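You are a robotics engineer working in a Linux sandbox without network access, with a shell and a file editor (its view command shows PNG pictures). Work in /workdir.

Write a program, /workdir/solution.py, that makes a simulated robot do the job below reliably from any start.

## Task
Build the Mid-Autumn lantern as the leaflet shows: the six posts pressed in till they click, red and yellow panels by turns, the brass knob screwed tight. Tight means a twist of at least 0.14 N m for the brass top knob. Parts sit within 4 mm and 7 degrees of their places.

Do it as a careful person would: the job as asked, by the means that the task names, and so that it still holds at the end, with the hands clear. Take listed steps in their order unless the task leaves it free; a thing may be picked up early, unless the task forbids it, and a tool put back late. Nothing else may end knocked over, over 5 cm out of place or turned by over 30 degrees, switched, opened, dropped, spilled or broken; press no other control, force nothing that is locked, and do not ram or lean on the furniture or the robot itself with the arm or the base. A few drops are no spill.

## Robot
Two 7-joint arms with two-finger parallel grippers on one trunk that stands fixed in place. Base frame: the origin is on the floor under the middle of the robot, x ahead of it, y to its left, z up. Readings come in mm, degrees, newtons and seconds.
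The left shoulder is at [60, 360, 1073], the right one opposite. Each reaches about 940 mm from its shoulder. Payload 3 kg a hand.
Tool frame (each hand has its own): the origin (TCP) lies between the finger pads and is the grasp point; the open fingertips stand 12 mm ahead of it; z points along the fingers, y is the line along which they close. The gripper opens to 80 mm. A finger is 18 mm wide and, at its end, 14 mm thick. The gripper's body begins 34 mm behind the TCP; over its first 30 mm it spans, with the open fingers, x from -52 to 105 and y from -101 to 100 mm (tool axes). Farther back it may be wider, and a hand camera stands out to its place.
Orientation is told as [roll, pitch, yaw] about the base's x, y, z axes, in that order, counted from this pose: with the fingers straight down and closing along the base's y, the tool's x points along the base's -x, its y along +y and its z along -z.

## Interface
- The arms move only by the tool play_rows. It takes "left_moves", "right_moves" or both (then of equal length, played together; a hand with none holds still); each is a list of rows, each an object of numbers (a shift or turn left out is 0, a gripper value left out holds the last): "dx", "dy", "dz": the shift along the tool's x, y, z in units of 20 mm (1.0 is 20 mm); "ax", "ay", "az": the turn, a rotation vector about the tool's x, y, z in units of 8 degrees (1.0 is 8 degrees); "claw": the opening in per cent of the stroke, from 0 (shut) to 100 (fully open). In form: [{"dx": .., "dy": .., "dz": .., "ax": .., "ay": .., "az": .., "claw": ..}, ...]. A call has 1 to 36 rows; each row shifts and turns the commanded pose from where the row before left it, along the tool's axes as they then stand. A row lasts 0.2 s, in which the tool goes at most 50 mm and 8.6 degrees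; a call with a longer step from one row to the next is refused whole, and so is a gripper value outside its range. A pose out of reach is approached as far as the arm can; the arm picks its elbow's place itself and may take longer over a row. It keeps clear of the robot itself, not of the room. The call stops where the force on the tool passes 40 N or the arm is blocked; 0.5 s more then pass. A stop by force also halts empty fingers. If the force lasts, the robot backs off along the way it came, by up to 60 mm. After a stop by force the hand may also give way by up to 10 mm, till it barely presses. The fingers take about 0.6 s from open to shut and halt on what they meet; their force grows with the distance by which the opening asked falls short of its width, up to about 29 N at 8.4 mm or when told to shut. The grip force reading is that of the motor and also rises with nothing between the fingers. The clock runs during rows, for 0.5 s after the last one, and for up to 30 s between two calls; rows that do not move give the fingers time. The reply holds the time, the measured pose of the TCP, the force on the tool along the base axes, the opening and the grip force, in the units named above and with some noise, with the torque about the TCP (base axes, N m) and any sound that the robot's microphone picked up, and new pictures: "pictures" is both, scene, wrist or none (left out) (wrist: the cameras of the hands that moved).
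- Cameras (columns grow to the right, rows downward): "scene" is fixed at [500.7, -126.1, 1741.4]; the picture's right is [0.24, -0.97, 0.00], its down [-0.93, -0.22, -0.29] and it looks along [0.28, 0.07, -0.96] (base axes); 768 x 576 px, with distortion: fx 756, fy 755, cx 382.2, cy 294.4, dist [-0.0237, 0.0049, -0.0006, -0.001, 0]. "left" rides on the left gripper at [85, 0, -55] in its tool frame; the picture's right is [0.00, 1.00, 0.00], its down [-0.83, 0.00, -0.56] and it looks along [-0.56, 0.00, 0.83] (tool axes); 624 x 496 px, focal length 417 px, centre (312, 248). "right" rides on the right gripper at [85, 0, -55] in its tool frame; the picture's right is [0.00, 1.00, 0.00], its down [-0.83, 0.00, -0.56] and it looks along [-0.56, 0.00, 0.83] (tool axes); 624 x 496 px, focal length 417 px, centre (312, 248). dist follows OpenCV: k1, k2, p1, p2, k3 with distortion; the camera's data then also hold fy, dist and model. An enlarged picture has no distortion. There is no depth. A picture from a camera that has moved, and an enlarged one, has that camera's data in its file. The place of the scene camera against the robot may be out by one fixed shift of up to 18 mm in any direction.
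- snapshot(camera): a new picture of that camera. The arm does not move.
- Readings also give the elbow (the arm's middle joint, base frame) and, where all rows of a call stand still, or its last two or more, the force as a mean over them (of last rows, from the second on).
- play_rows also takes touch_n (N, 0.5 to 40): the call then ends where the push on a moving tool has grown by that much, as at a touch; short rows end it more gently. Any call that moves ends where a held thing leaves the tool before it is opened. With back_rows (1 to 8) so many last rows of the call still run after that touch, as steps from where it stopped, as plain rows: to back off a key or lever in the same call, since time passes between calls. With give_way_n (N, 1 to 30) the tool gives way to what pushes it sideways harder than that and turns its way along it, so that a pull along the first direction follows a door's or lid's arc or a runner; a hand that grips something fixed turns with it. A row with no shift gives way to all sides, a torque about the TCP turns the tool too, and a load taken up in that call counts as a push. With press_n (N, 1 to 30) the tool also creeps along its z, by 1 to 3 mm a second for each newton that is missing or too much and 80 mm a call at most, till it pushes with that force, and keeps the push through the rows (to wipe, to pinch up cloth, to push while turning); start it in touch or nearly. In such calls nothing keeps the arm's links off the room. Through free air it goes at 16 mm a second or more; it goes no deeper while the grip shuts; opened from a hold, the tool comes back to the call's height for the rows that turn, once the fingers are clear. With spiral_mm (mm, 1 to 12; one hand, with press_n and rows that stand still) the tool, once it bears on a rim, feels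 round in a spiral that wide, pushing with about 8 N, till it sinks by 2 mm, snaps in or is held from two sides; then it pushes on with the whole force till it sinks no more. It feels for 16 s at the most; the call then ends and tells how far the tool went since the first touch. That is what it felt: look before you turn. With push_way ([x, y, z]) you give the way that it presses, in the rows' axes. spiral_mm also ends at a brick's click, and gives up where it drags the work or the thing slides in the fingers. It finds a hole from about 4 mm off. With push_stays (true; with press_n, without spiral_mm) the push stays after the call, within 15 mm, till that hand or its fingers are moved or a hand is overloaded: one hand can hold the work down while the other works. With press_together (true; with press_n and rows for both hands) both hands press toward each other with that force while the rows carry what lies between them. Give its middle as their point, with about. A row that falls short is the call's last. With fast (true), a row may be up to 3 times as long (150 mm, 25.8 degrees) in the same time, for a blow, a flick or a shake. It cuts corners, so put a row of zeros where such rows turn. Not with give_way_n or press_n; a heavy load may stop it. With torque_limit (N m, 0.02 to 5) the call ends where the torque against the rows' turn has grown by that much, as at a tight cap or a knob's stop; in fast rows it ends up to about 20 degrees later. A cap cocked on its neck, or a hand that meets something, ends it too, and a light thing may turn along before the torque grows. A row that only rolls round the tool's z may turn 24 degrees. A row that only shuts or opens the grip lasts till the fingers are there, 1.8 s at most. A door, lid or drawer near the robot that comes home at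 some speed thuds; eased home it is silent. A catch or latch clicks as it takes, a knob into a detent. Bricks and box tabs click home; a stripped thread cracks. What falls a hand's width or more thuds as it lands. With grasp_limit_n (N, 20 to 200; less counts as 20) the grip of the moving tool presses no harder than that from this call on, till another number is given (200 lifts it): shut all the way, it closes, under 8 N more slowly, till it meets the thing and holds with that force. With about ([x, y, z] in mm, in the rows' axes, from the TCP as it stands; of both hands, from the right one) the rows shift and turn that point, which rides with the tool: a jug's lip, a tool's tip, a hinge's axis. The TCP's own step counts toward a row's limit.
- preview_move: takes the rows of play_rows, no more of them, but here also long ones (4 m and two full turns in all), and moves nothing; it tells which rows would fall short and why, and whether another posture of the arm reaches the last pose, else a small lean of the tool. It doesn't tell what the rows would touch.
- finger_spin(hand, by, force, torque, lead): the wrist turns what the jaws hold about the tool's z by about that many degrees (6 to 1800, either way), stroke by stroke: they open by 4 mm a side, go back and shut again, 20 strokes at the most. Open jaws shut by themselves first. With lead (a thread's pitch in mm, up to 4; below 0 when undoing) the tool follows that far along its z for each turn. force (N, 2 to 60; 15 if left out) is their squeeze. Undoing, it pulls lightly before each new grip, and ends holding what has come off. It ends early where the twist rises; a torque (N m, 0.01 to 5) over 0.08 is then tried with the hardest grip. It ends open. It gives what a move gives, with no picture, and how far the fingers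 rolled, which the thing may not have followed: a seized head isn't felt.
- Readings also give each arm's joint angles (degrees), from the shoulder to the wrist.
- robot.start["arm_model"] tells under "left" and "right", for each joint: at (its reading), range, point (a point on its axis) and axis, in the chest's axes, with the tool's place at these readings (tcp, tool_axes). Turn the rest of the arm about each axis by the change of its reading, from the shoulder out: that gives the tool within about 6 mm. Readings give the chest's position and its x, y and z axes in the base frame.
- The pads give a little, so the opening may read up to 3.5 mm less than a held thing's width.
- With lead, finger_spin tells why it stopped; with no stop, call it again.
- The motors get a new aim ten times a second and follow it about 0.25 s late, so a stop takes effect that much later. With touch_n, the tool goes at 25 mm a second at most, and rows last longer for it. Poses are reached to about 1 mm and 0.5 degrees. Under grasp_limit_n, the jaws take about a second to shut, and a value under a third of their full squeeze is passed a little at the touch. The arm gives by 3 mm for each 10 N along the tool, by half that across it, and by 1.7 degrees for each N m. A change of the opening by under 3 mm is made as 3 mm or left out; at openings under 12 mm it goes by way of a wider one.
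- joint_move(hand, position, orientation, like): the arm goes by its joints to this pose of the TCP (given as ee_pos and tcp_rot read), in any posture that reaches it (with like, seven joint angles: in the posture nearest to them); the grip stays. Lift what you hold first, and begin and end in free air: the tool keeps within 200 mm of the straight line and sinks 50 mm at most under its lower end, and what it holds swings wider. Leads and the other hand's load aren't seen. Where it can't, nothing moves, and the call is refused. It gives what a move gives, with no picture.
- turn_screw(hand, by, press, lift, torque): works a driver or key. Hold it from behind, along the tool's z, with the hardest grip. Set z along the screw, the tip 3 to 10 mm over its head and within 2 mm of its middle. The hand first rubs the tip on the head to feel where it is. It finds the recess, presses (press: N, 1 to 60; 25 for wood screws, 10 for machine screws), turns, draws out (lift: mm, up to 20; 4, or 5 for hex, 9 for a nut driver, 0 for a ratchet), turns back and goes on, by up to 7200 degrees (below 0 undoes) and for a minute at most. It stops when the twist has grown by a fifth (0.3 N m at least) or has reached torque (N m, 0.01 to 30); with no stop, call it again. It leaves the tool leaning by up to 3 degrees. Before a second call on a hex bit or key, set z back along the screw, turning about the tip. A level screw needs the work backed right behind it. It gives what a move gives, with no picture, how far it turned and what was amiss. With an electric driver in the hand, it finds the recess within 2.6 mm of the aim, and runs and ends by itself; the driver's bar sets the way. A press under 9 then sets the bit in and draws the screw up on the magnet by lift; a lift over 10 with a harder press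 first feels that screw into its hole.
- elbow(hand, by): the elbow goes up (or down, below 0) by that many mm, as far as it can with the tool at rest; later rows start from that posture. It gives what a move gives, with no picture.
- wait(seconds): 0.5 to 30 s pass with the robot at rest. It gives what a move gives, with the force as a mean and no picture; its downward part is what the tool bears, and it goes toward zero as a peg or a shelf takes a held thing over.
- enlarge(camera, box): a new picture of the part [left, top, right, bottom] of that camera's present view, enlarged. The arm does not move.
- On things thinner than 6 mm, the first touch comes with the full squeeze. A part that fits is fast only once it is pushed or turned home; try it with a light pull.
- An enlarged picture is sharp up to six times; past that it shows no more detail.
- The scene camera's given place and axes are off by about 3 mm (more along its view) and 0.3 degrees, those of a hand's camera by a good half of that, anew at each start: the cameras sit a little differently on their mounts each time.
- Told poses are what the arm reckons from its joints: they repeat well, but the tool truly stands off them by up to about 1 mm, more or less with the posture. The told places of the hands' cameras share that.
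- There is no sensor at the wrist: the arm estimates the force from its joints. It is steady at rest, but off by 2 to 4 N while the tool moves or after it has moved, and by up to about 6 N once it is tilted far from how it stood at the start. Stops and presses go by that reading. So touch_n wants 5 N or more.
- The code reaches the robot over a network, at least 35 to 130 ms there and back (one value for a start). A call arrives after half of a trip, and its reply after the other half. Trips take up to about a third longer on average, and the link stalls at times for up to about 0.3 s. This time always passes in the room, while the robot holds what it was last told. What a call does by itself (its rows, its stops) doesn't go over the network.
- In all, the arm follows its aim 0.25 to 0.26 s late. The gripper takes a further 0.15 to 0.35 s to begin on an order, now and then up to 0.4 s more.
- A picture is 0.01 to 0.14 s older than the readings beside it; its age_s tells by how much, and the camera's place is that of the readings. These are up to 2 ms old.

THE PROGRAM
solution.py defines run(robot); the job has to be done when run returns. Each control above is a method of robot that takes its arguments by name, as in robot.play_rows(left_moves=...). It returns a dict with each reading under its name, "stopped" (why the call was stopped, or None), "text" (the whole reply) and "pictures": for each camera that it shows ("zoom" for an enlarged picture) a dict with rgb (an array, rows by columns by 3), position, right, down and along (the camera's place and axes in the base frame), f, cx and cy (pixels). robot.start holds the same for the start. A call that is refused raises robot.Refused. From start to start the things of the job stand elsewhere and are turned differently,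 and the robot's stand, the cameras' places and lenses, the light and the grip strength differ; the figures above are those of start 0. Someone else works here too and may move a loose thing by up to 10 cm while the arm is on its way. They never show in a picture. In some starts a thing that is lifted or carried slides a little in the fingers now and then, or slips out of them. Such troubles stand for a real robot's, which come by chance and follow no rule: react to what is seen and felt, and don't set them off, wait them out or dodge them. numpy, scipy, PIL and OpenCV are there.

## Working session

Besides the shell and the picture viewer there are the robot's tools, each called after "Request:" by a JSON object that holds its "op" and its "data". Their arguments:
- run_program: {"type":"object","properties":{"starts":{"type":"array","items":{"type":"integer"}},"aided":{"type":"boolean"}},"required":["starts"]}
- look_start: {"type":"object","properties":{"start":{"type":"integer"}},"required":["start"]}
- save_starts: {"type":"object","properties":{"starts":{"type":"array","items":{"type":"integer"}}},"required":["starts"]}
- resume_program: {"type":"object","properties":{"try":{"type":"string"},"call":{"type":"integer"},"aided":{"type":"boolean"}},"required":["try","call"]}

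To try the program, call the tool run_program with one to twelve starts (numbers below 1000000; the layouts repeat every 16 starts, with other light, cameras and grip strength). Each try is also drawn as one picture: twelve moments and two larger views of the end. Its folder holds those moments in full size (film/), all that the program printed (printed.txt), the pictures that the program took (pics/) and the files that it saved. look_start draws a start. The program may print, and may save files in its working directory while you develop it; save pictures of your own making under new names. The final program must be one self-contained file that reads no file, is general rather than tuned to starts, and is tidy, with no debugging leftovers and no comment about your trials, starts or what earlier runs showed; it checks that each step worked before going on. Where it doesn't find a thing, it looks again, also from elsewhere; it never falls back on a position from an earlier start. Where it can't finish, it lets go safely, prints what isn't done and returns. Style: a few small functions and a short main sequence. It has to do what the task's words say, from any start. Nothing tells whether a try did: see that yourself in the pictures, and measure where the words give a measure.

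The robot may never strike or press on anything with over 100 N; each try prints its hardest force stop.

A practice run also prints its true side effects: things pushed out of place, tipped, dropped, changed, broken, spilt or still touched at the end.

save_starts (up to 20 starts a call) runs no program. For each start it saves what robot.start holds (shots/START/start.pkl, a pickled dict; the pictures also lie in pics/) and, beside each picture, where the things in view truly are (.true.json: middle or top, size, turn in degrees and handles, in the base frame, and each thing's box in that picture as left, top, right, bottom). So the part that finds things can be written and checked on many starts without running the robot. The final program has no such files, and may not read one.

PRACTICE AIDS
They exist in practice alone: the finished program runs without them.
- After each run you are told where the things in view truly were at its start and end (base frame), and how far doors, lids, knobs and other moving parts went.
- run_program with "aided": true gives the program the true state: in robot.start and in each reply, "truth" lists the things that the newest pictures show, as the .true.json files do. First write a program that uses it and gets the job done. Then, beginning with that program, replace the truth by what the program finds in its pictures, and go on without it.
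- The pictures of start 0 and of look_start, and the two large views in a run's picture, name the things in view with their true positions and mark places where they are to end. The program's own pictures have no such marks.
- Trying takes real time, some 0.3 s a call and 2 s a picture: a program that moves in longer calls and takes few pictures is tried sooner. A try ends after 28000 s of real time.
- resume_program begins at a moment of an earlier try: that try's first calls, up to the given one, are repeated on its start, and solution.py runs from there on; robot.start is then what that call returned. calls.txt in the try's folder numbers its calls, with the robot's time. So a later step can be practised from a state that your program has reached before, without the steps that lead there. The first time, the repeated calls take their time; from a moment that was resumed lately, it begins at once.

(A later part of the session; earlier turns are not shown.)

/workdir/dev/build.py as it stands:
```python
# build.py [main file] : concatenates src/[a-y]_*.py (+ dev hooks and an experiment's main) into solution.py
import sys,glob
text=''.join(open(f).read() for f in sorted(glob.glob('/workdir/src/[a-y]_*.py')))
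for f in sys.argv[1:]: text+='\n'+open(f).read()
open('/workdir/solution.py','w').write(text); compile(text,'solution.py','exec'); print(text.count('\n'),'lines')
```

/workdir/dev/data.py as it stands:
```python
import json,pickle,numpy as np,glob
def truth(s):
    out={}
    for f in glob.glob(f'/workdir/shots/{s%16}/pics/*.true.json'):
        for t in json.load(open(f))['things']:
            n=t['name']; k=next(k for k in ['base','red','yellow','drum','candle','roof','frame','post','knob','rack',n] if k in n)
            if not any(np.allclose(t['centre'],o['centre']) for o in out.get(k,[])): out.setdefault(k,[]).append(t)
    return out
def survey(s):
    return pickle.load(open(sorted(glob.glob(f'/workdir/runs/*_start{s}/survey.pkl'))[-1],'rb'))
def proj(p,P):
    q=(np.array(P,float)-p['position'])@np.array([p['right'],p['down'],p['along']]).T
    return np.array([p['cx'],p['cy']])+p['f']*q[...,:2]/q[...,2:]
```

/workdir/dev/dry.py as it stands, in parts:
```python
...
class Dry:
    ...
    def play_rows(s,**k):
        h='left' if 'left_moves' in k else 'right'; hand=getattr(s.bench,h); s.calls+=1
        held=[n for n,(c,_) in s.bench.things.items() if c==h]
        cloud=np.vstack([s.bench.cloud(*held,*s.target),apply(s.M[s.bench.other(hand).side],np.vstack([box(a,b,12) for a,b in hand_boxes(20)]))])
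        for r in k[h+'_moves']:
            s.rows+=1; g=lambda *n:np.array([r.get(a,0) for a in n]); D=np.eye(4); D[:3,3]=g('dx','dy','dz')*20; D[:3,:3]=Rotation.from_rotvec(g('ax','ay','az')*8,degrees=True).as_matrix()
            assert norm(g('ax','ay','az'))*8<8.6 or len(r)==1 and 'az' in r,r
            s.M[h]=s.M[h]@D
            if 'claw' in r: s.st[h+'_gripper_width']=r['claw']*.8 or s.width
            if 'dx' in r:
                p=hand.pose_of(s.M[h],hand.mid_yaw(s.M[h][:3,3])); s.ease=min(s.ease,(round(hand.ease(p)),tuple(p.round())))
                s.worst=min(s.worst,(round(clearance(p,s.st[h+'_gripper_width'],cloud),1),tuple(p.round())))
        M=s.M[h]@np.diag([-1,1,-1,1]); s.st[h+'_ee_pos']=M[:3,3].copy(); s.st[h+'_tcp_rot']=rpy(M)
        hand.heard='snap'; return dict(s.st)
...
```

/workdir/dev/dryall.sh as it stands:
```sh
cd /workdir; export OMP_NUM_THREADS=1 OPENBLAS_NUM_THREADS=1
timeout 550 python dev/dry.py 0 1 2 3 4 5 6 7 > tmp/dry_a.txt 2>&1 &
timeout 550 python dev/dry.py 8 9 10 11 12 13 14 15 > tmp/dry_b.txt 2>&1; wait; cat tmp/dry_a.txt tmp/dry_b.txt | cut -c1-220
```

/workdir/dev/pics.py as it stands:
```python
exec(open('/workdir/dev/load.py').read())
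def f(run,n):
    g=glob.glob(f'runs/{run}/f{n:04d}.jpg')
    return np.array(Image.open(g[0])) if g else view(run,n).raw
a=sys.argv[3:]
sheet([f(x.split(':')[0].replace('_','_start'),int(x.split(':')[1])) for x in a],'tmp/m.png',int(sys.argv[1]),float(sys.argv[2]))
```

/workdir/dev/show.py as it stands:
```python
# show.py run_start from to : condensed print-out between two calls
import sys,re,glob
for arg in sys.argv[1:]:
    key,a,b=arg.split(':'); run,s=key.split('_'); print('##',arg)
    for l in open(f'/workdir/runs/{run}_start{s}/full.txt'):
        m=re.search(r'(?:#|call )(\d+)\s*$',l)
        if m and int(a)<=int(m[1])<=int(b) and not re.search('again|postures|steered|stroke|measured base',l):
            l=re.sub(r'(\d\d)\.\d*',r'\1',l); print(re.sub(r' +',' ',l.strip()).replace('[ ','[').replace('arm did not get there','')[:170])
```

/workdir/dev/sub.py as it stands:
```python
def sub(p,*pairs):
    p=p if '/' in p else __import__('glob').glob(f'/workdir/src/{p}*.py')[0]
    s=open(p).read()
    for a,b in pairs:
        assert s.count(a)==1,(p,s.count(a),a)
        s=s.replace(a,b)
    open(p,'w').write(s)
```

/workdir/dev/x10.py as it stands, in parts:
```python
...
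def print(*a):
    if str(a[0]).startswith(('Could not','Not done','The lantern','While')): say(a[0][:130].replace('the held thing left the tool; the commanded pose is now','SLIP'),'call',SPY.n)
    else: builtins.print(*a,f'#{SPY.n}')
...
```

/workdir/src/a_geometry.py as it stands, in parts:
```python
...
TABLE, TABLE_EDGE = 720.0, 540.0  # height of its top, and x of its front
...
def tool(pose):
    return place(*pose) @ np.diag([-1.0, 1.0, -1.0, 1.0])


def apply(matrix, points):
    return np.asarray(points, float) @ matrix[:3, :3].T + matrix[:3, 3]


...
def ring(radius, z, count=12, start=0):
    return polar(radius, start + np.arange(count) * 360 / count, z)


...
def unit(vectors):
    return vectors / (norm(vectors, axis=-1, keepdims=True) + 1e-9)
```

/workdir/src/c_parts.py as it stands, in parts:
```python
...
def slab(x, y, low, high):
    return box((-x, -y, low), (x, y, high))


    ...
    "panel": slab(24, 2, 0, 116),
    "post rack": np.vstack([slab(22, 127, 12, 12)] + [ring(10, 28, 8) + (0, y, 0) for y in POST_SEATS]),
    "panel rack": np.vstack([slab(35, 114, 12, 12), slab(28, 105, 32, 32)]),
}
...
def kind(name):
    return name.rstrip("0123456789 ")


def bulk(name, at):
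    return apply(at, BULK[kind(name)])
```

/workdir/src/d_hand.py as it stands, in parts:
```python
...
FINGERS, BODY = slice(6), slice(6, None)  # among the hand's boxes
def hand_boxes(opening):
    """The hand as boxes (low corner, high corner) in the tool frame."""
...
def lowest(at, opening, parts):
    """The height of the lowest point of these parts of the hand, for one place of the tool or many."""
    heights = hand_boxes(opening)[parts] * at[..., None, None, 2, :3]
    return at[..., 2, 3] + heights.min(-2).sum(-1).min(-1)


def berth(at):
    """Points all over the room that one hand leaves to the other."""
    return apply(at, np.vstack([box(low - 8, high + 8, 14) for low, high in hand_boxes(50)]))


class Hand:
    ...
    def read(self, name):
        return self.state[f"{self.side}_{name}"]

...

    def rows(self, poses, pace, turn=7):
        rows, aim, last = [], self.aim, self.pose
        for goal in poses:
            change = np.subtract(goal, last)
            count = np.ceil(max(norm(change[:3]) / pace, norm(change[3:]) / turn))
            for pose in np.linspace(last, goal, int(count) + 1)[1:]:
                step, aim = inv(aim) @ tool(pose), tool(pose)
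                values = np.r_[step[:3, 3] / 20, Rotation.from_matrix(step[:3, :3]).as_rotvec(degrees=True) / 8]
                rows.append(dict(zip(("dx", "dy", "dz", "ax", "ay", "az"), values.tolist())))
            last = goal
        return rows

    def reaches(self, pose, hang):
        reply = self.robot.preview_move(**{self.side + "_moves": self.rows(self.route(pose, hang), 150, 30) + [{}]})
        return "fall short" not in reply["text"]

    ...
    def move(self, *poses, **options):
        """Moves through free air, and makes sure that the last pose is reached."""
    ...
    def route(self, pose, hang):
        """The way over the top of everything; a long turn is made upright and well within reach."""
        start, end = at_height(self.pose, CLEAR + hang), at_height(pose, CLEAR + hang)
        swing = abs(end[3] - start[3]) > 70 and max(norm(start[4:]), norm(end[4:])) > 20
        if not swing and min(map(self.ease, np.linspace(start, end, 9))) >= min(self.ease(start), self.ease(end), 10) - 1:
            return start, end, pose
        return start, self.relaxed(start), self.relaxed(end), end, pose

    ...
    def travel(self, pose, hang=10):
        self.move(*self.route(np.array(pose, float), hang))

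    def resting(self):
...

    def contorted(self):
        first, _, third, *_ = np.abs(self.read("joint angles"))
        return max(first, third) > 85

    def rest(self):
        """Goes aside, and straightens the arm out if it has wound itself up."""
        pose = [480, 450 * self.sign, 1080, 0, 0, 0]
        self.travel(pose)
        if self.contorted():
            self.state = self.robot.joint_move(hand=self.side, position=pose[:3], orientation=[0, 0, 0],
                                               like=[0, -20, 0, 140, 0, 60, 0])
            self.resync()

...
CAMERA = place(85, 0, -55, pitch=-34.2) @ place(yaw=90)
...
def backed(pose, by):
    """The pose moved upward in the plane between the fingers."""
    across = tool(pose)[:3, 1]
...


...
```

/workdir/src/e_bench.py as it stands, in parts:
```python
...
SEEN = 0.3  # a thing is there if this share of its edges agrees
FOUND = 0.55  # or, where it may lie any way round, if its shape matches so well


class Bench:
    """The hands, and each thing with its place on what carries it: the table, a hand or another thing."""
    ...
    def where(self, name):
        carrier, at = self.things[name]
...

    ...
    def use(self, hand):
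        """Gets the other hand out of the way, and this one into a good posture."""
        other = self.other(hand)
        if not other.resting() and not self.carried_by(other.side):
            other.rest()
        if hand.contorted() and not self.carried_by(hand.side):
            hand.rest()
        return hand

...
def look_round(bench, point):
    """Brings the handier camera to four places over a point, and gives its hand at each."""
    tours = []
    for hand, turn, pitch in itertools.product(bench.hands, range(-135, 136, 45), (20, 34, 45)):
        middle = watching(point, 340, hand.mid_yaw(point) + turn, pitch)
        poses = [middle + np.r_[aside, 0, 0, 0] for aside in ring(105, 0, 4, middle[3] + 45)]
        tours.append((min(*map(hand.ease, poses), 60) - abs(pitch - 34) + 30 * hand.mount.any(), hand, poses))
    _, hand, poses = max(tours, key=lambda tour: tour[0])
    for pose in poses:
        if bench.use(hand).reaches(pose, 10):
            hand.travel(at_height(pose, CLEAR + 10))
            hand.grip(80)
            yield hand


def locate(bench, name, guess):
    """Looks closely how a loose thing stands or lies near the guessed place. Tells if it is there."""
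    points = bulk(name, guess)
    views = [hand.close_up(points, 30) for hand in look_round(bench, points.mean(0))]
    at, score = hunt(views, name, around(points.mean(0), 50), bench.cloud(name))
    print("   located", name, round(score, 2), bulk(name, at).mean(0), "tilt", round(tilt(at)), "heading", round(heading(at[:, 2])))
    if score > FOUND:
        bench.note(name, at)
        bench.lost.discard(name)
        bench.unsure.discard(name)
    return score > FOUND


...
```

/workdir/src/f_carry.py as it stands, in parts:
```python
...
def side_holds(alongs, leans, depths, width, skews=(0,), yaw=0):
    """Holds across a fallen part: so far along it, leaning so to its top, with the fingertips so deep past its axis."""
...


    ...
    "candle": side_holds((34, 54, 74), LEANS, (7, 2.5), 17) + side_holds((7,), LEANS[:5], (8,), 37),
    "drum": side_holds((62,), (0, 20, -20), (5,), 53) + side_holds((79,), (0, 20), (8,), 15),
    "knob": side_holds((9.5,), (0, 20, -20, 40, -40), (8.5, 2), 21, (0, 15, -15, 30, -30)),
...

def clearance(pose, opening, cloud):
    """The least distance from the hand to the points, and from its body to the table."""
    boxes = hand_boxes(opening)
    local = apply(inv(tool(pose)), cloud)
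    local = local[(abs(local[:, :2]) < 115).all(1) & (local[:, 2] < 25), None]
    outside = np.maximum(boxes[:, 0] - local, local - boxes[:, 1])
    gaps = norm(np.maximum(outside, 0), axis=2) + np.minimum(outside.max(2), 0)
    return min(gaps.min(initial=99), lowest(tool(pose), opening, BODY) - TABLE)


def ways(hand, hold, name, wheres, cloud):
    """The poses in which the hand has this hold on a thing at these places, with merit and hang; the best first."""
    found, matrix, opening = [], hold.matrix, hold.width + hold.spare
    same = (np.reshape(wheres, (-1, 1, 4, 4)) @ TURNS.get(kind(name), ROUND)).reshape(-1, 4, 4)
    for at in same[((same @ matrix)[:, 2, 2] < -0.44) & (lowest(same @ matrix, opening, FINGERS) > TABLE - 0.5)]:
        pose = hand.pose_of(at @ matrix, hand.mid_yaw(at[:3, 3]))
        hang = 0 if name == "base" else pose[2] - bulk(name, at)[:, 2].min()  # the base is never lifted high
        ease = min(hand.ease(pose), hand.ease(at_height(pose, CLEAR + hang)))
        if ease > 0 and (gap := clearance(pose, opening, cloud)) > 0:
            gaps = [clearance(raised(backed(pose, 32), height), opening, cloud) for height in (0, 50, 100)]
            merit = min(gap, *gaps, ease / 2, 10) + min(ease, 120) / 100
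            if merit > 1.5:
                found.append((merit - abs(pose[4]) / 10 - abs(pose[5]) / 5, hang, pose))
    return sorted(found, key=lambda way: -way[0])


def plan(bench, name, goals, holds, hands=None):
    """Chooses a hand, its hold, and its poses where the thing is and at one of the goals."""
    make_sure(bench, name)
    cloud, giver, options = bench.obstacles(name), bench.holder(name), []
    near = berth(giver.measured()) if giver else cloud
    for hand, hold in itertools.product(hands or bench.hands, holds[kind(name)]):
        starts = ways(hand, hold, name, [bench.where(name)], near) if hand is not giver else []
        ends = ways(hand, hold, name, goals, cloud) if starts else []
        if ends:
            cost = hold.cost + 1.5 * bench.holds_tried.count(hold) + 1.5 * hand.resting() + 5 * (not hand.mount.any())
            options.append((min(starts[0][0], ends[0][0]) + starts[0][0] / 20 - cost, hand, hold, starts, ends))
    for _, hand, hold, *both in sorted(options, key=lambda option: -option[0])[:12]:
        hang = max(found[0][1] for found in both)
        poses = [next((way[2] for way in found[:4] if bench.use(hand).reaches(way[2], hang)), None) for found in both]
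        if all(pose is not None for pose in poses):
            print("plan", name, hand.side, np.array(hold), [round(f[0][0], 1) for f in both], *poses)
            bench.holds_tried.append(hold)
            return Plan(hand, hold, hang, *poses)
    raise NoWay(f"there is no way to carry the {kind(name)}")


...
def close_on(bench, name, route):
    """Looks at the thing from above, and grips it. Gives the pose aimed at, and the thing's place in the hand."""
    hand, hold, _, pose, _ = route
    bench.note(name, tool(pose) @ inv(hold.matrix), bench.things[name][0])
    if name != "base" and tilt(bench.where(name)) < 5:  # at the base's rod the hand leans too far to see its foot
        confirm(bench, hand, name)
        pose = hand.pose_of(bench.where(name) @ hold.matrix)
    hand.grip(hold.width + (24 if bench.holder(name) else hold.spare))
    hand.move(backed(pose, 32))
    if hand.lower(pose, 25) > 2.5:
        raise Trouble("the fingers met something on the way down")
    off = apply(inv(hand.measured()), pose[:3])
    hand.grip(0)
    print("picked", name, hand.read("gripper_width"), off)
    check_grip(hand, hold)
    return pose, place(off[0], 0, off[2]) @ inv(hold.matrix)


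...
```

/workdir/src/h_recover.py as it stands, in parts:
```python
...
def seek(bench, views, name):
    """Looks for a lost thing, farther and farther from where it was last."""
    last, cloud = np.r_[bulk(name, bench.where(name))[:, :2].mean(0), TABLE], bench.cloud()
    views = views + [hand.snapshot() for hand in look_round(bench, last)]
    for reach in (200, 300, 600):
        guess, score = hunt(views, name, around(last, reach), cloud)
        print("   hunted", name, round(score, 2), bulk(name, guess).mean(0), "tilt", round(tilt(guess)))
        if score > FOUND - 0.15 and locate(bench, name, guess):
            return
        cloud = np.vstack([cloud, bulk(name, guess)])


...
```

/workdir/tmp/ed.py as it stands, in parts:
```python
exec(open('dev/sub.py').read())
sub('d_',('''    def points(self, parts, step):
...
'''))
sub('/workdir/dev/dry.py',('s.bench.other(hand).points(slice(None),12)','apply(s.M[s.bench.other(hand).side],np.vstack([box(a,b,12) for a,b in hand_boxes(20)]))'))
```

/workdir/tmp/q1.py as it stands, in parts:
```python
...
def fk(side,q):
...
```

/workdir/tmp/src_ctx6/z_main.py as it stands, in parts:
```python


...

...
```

```bash
cd /workdir && cat > tmp/q2.py <<'E'
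exec(open('tmp/q1.py').read().split('out=[]')[0])
exec(open('dev/load.py').read())
for run,st,side,q,p,r in (('042_start5','st327','right',[31,49,-28,94,47,33,-46],[770,-284,800],[0,-14.5,22]),('042_start1','st585','right',[21.5,58,-4.1,74.5,4.7,45.5,-53],[757,-127,762],[0,0,69])):
    d=pickle.load(open(f'runs/{run}/{st}.pkl','rb'))['bench']
    b=Bench(FakeRobot); b.things=d['things']
    P,A=fk(side,q); T=tool([*p,*r[::-1]]); ax=T[:3,2]; sh=np.array([60,-360,1073.]); dd=sh-p; W0=p-207*ax+88*unit(dd-dd@ax*ax)
    print(run,'tcp',P[7],'wrist',P[5],'model',W0,'elbow',P[3],'axis6',A[5],'base',b.where('base')[:3,3])
    top=apply(b.where('base'),(0,0,204)); o=top-P[5]; f=unit(P[3]-P[5]); print(' rod top: along forearm',o@f,'along j6',o@A[5],'below',o@np.cross(f,A[5]), ' model: along',(top-W0)@ax,'radial',norm(np.cross(top-W0,ax)))
E
ls runs/042_start5/st*.pkl runs/042_start1/st*.pkl | tr '\n' ' '; python tmp/q2.py
```

```text
runs/042_start1/st1056.pkl runs/042_start1/st1149.pkl runs/042_start1/st1195.pkl runs/042_start1/st1256.pkl runs/042_start1/st1282.pkl runs/042_start1/st1475.pkl runs/042_start1/st1528.pkl runs/042_start1/st1547.pkl runs/042_start1/st1562.pkl runs/042_start1/st244.pkl runs/042_start1/st292.pkl runs/042_start1/st306.pkl runs/042_start1/st321.pkl runs/042_start1/st33.pkl runs/042_start1/st364.pkl runs/042_start1/st381.pkl runs/042_start1/st396.pkl runs/042_start1/st416.pkl runs/042_start1/st472.pkl runs/042_start1/st489.pkl runs/042_start1/st505.pkl runs/042_start1/st531.pkl runs/042_start1/st585.pkl runs/042_start1/st641.pkl runs/042_start1/st734.pkl runs/042_start1/st815.pkl runs/042_start1/st895.pkl runs/042_start1/st911.pkl runs/042_start1/st926.pkl runs/042_start1/st941.pkl runs/042_start1/st957.pkl runs/042_start1/st973.pkl runs/042_start5/st105.pkl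 runs/042_start5/st1059.pkl runs/042_start5/st1139.pkl runs/042_start5/st1140.pkl runs/042_start5/st120.pkl runs/042_start5/st1264.pkl runs/042_start5/st1344.pkl runs/042_start5/st135.pkl runs/042_start5/st1422.pkl runs/042_start5/st1536.pkl runs/042_start5/st1611.pkl runs/042_start5/st1685.pkl runs/042_start5/st1798.pkl runs/042_start5/st1873.pkl runs/042_start5/st1945.pkl runs/042_start5/st1946.pkl runs/042_start5/st2104.pkl runs/042_start5/st2160.pkl runs/042_start5/st2238.pkl runs/042_start5/st2294.pkl runs/042_start5/st234.pkl runs/042_start5/st2362.pkl runs/042_start5/st2377.pkl runs/042_start5/st2417.pkl runs/042_start5/st2433.pkl runs/042_start5/st2447.pkl runs/042_start5/st327.pkl runs/042_start5/st419.pkl runs/042_start5/st496.pkl runs/042_start5/st528.pkl runs/042_start5/st529.pkl runs/042_start5/st530.pkl runs/042_start5/st566.pkl runs/042_start5/st567.pkl runs/042_start5/st568.pkl runs/042_start5/st58.pkl runs/042_start5/st602.pkl runs/042_start5/st603.pkl runs/042_start5/st604.pkl runs/042_start5/st712.pkl runs/042_start5/st792.pkl runs/042_start5/st873.pkl runs/042_start5/st982.pkl 042_start5 tcp [ 777.57 -277.67  819.09] wrist [ 648.27 -264.65 1002.73] model [ 636.61 -308.33  979.47] elbow [ 325.3  -245.77 1225.35] axis6 [0.38 0.9  0.2 ] base [634.99 -10.72 719.79]
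 rod top: along forearm -21.617910782483015 along j6 208.10738332711452 below 163.7480091031177  model: along 81.44009179204875 radial 291.6179077605031
042_start1 tcp [ 767.98 -123.76  769.31] wrist [ 675.97 -150.44  972.87] model [ 673.54 -154.9   969.  ] elbow [ 352.05 -251.29 1170.67] axis6 [-0.28  0.96  0.  ] base [633.24 -53.22 720.03]
 rod top: along forearm -14.318915644388087 along j6 105.2614763174367 below 49.23696706123243  model: along 44.97293094406791 radial 109.36999368027567
```

```bash
cd /workdir && grep "^327 " runs/042_start5/calls.txt | cut -c1-400; python dev/show.py 042_5:234:420 | cut -c1-200; cat > tmp/q3.py <<'E'
exec(open('dev/load.py').read())
d=pickle.load(open(f'runs/042_start5/st327.pkl','rb'))['bench']
b=Bench(FakeRobot); b.things=d['things']
for n in b.things:
    c=min(clearance(np.array([771,-285,z,22,-15,0.]),26,bulk(n,b.where(n))) for z in (776,790,808))
    if c<60: print(n,b.things[n][0],b.where(n)[:3,3],round(c,1))
E
python tmp/q3.py; python dev/pics.py 2 0.8 042_5:$(grep -E "enlarge" runs/042_start5/log.txt | awk '$1<327{n=$1}END{print n}') 042_5:$(grep -E "snapshot" runs/042_start5/log.txt | awk '$1>327{print $1; exit}')
```

```text
327 749.9 s play_rows
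## 042_5:234:420
Could not press in post 1: the right : the held thing left the tool (practice drop). call 234
hunted post 0 0.64 [602 -230 725] tilt 90 #265
located post 0 0.49 [602 -213 725] tilt 90 heading 90 #282
hunted post 0 0.51 [572 -133 915] tilt 170 #282
located post 0 0.5 [599 -168 765] tilt 50 heading -94 #300
hunted post 0 0.63 [818 -265 740] tilt 90 #300
located post 0 0.63 [819 -266 740] tilt 90 heading 22 #321
plan post 0 right [-3.92 12 0. -105 12 14 0. 0. ] [3.0, 4.9] [770 -286 744 22 -15 -0. ] [680 45 1011 90 -63 0. ] #324
Could not press in post 1: the right : stopped in row 6 (right hand): the force on the tool passed its limit call 327
hunted post 0 0.61 [819 -265 740] tilt 90 #362
located post 0 0.64 [819 -266 740] tilt 90 heading 22 #382
plan post 0 right [-3.92 12 0. -105 12 14 0. 0. ] [3.1, 4.9] [770 -286 744 22 -15 -0. ] [680 45 1011 90 -63 0. ] #385
picked post 0 10 [0.47 0.5 -0.18] #390
Could not press in post 1: there is no way to carry the post. call 419
panel rack None [ 630.  -232.4  720. ] 43.9
panel 1 panel rack [ 630.  -213.4  732. ] 41.0
post 1 post rack [ 832.23 -289.19  732.  ] 14.8
post 2 post rack [ 811.61 -252.6   732.  ] 5.8
panel 3 panel rack [ 630.  -327.4  732. ] 6.3
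post 3 post rack [ 790.99 -216.    732.  ] 28.2
panel 4 panel rack [ 630.  -251.4  732. ] 44.1
post 4 post rack [ 770.37 -179.41  732.  ] 22.8
panel 5 panel rack [ 630.  -289.4  732. ] 22.9
```

View /workdir/tmp/m.png

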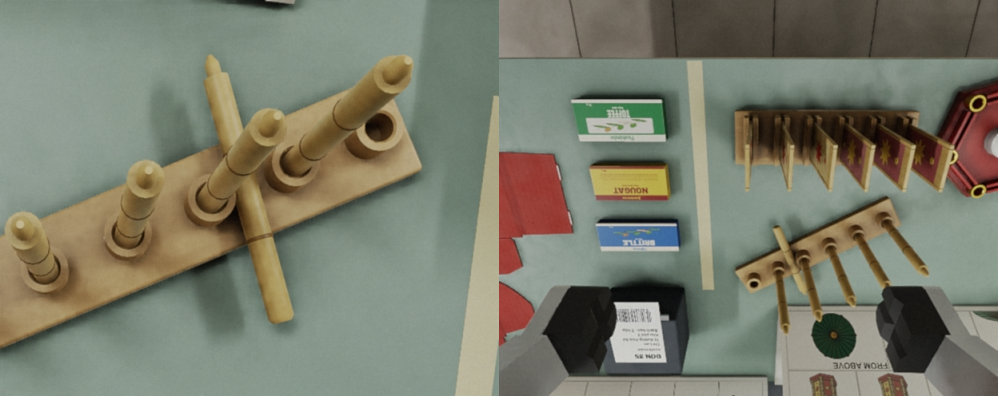

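```bash
cd /workdir && git -C /workdir status 2>/dev/null | head -2; cp -r src tmp/src_ctx8; ls tmp/src_ctx8; grep -n "wrist_gap" src/*.py
```

```text
a_geometry.py
b_vision.py
c_parts.py
c_shapes.py
d_hand.py
e_bench.py
f_carry.py
f_room.py
g_lantern.py
h_recover.py
z_main.py
```

```bash
cd /workdir && python - <<'E'
exec(open('dev/sub.py').read())
sub('d_',
('''    def rows(self, poses''','''    def clearance(self, pose, opening, cloud):
        """The least distance from the hand and its wrist to the points, and from its body to the table."""
        boxes, frame = hand_boxes(opening), inv(tool(pose))
        local = apply(frame, cloud)
        wrist = local - np.r_[88 * unit(apply(frame, self.shoulder)[:2]), -207]
        wrist_gaps = np.maximum(norm(wrist[:, :2], axis=1) - 115, abs(wrist[:, 2]) - 52)
        local = local[(abs(local[:, :2]) < 115).all(1) & (local[:, 2] < 25), None]
        outside = np.maximum(boxes[:, 0] - local, local - boxes[:, 1])
        gaps = norm(np.maximum(outside, 0), axis=2) + np.minimum(outside.max(2), 0)
        return min(gaps.min(initial=99), wrist_gaps.min(), lowest(tool(pose), opening, BODY) - TABLE)

    def rows(self, poses'''),
('''        self.move(*self.route(np.array(pose, float), hang))
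''','''        *high, pose = self.route(np.array(pose, float), hang)
        self.move(*high)
        self.sink(pose)

    def sink(self, pose):
        """Goes down among the things, slowly enough to stop at a touch."""
        if norm(pose - self.pose) > 0:
            self.move(pose, pace=25, touch_n=12)
'''),
('''    def contorted(self):
        first, _, third, *_ = np.abs(self.read("joint angles"))
        return max(first, third) > 85
''','''    def contortion(self):
        """How far the upper arm has twisted about itself."""
        return abs(self.read("joint angles")[2])
'''),
("if self.contorted():","if self.contortion() > 20:"))
sub('e_',("hand.contorted() and","hand.contortion() > 65 and"),
('''FOUND = 0.55  # or, where it may lie any way round, if its shape matches so well
''','''# or, where it may lie any way round, if its shape matches so well
FOUND = {"post": 0.56, "candle": 0.57, "knob": 0.58, "drum": 0.6, "roof": 0.6, "base": 0.6, "frame": 0.62, "panel": 0.66}
'''),
("    if score > FOUND:\n","    if found := score > FOUND[kind(name)]:\n"),
("    return score > FOUND\n","    return found\n"),
('''        poses = [middle + np.r_[aside, 0, 0, 0] for aside in ring(105, 0, 4, middle[3] + 45)]
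''','''        middle[0] -= max((tool(middle) @ CAMERA)[0, 3], middle[0] + 90 * abs(tool(middle)[0, 1]), back) - back
        poses = [middle + np.r_[aside, 0, 0, 0] for aside in ring(105, 0, 4, middle[3] + 45)]
'''),
("    tours = []\n","    tours, back = [], bench.fence[:, 0].max() - 150\n"),
('''    for pose in poses:
        if bench.use(hand).reaches(pose, 10):''','''    bench.use(hand)
    for pose in poses:
        if hand.reaches(pose, 10):'''))
s=open('src/f_carry.py').read(); a=s.index('def clearance'); b=s.index('def ways'); open('src/f_carry.py','w').write(s[:a]+s[b:])
sub('f_carry',("(gap := clearance(","(gap := hand.clearance("),("gaps = [clearance(","gaps = [hand.clearance("),
('''        poses = [next((way[2] for way in found[:4] if bench.use(hand).reaches(way[2], hang)), None) for found in both]
''','''        poses = [next((way[2] for way in found[:4] if unseen or bench.use(hand).reaches(way[2], hang)), None)
                 for found, unseen in zip(both, (False, giver))]  # a giving arm will have left the goal by then
'''),
("    hand.move(backed(pose, 32))\n","    hand.sink(backed(pose, 32))\n"),
("side_holds((62,), (0, 20, -20), (5,), 53)","side_holds((62,), (0, 20, -20), (5,), 53) + side_holds((52,), (-30,), (5,), 53)"))
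sub('h_',("FOUND - 0.15","FOUND[kind(name)] - 0.15"))
sub('c_parts',("slab(22, 127, 12, 12)","slab(22, 127, 5.5, 12)"),("slab(35, 114, 12, 12)","slab(35, 114, 5.5, 12)"))
sub('/workdir/dev/dry.py',("round(clearance(p,","round(hand.clearance(p,"))
E
grep -n "joint angles" dev/load.py; bash dev/dryall.sh
```

```text
28:    start={f'{s}_{k}':v for s,y in(('left',450),('right',-450)) for k,v in(('ee_pos',[480,y,1080]),('tcp_rot',[0,0,0]),('gripper_width',80),('joint angles',[0]*7))}
0 base [635.  30.] caL45|drL45|frL0 knL-70 baL-35|knL-44 knL0 calls 360 13 s
1 base [635. -50.] caL45|drL45|frL0 knL-110 baL-35|knR-44 knL0 calls 364 18 s
2 base [635. -40.] caL45|drL45|frL0 knL-44 baL35|knL0 calls 350 6 s
3 base [ 635. -100.] caL45|drL45|frL0 knL90 baL35|knR-44 knL0 calls 367 31 s
4 base [635.  -0.] caL45|drL45|frL0 knL-90 baL35|knL-44 knL0 calls 362 16 s
5 base [635. -10.] caL45|drL45|frL0 knL90 baL-20|knL-44 knL0 calls 360 23 s
6 base [ 635. -100.] caR45|drR45|frL0 knL-44 baR-20|knL0 calls 347 8 s
7 base [ 635. -100.] caL45|drL55|frL0 knL-90 baR-20|knL-44 knL0 calls 357 25 s
8 base [635.   0.] caL45|drL45|frL0 knL-70 baL-35|knL-44 knL0 calls 361 14 s
9 base [635. -40.] caL45|drL45|frL0 knL-90 baL-35|knL-44 knL0 calls 359 21 s
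10 base [635. -90.] caL45|drL45|frL0 knL110 baL-35|knR-44 knL0 calls 365 25 s
11 base [ 635. -100.] caL45|drL45|frL0 knL-90 baL35|knL-44 knL0 calls 360 33 s
12 base [635.   0.] caL45|drL45|frL0 knL110 baL-20|knL-44 knL0 calls 363 12 s
13 base [635.  10.] caL45|drL45|frL0 knL90 baL35|knL-44 knL0 calls 358 13 s
   14 screw the knob tight   clear -2.2 [613.  42. 838.  30.  46.   0.]
14 base [ 635. -100.] caL45|drL55|frL0 knL-110 baR20|knL-44 knL0 calls 361 19 s
   15 press in post 4   clear 1.9 [ 854. -263.  843.    3.  -12.   -0.]
15 base [635. -50.] caL45|drL45|knL-44 baL-20|knL0 calls 339 6 s
```

```bash
cd /workdir && python - <<'E'
exec(open('dev/sub.py').read())
sub('e_',('''        middle[0] -= max((tool(middle) @ CAMERA)[0, 3], middle[0] + 90 * abs(tool(middle)[0, 1]), back) - back
''','''        too_far = max(berth(tool(middle))[:, 0].max() + 130 - bench.fence[:, 0].max(), 0)
        middle[0] -= too_far
'''),("    tours, back = [], bench.fence[:, 0].max() - 150\n","    tours = []\n"),
("- abs(pitch - 34) + 30","- abs(pitch - 34) - too_far / 4 + 30"))
E
export OMP_NUM_THREADS=1 OPENBLAS_NUM_THREADS=1
(timeout 500 python dev/dryfall.py post 3 0 1 2 3 4 5 6 7 > tmp/a.txt 2>&1 &  timeout 500 python dev/dryfall.py candle 2 8 9 10 11 12 13 14 15 > tmp/b.txt 2>&1; wait); cut -c1-200 tmp/a.txt tmp/b.txt; python dev/build.py dev/hooks.py src/z_main.py dev/x10.py
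```

```text
[poR90 poL12 1s] [poR-90 poL12 1s] 0 post 4 [835. -44.] 283 base 30.0  TROUBLE ther  6 s
1 post 2 [ 754. -262.] 270 base -50.0  TROUBLE ther  6 s
[poR-90 poL22 1s] 1 post 2 [ 750. -210.] 297 base -50.0  TROUBLE ther  6 s
[poR-75 poL22 1s] [poR90 poL0 1s] 2 post 5 [757. -75.] 232 base -40.0  TROUBLE ther  7 s
3 post 4 [ 776. -105.] 142 base -100.0  TROUBLE ther  5 s
3 post 5 [ 803. -222.] 254 base -100.0  TROUBLE ther  5 s
3 post 4 [751.  -8.] 0 base -100.0  TROUBLE ther  5 s
4 post 4 [ 739. -329.] 80 base -0.0 poR90 poR90 poL0   clear 0.5 [ 734. -354.  734.   80.    0.    0.] 8 s
4 post 4 [ 811. -479.] 180 base -0.0  TROUBLE ther  6 s
[poR-90 poR-90 poL12 8s] 5 post 4 [ 734. -209.] 309 base -10.0  TROUBLE ther  6 s
5 post 4 [772. -13.] 121 base -10.0  TROUBLE ther  5 s
[poR-90 poL22 1s] 6 post 2 [ 593. -364.] 243 base -100.0  TROUBLE ther  4 s
[poR90 poR-75 poL22 5s] 6 post 5 [ 560. -306.] 67 base -100.0  TROUBLE ther  4 s
[poR105 poR-75 poL-12 6s] [poR-75 poL12 1s] [poR-90 poL12 1s] 
 post 12 of 24
[caL-55 caL45 7s] [caL-55 caL45 7s] [caL105 caR-55 caL45 37s] [caL90 caR-55 caL45 36s] [caL-55 caL45 5s] [caL-105 caL-55 caL45 51s] [caL105 caR-55 caL45 32s] [caL-55 caL45 5s] 12 candle [845. 111.] 12
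12 candle [828. 425.] 341 base 21.0  TROUBLE ther  1 s
[caL75 caL-55 caL45 9s] [caL105 caR-55 caL45 12s] [caL-105 caL-55 caL45 60s] [caL-55 caL45 6s] [caL105 caL-55 caL45 57s] [caL-55 caL45 5s] 
 candle 15 of 16
1616 lines
```

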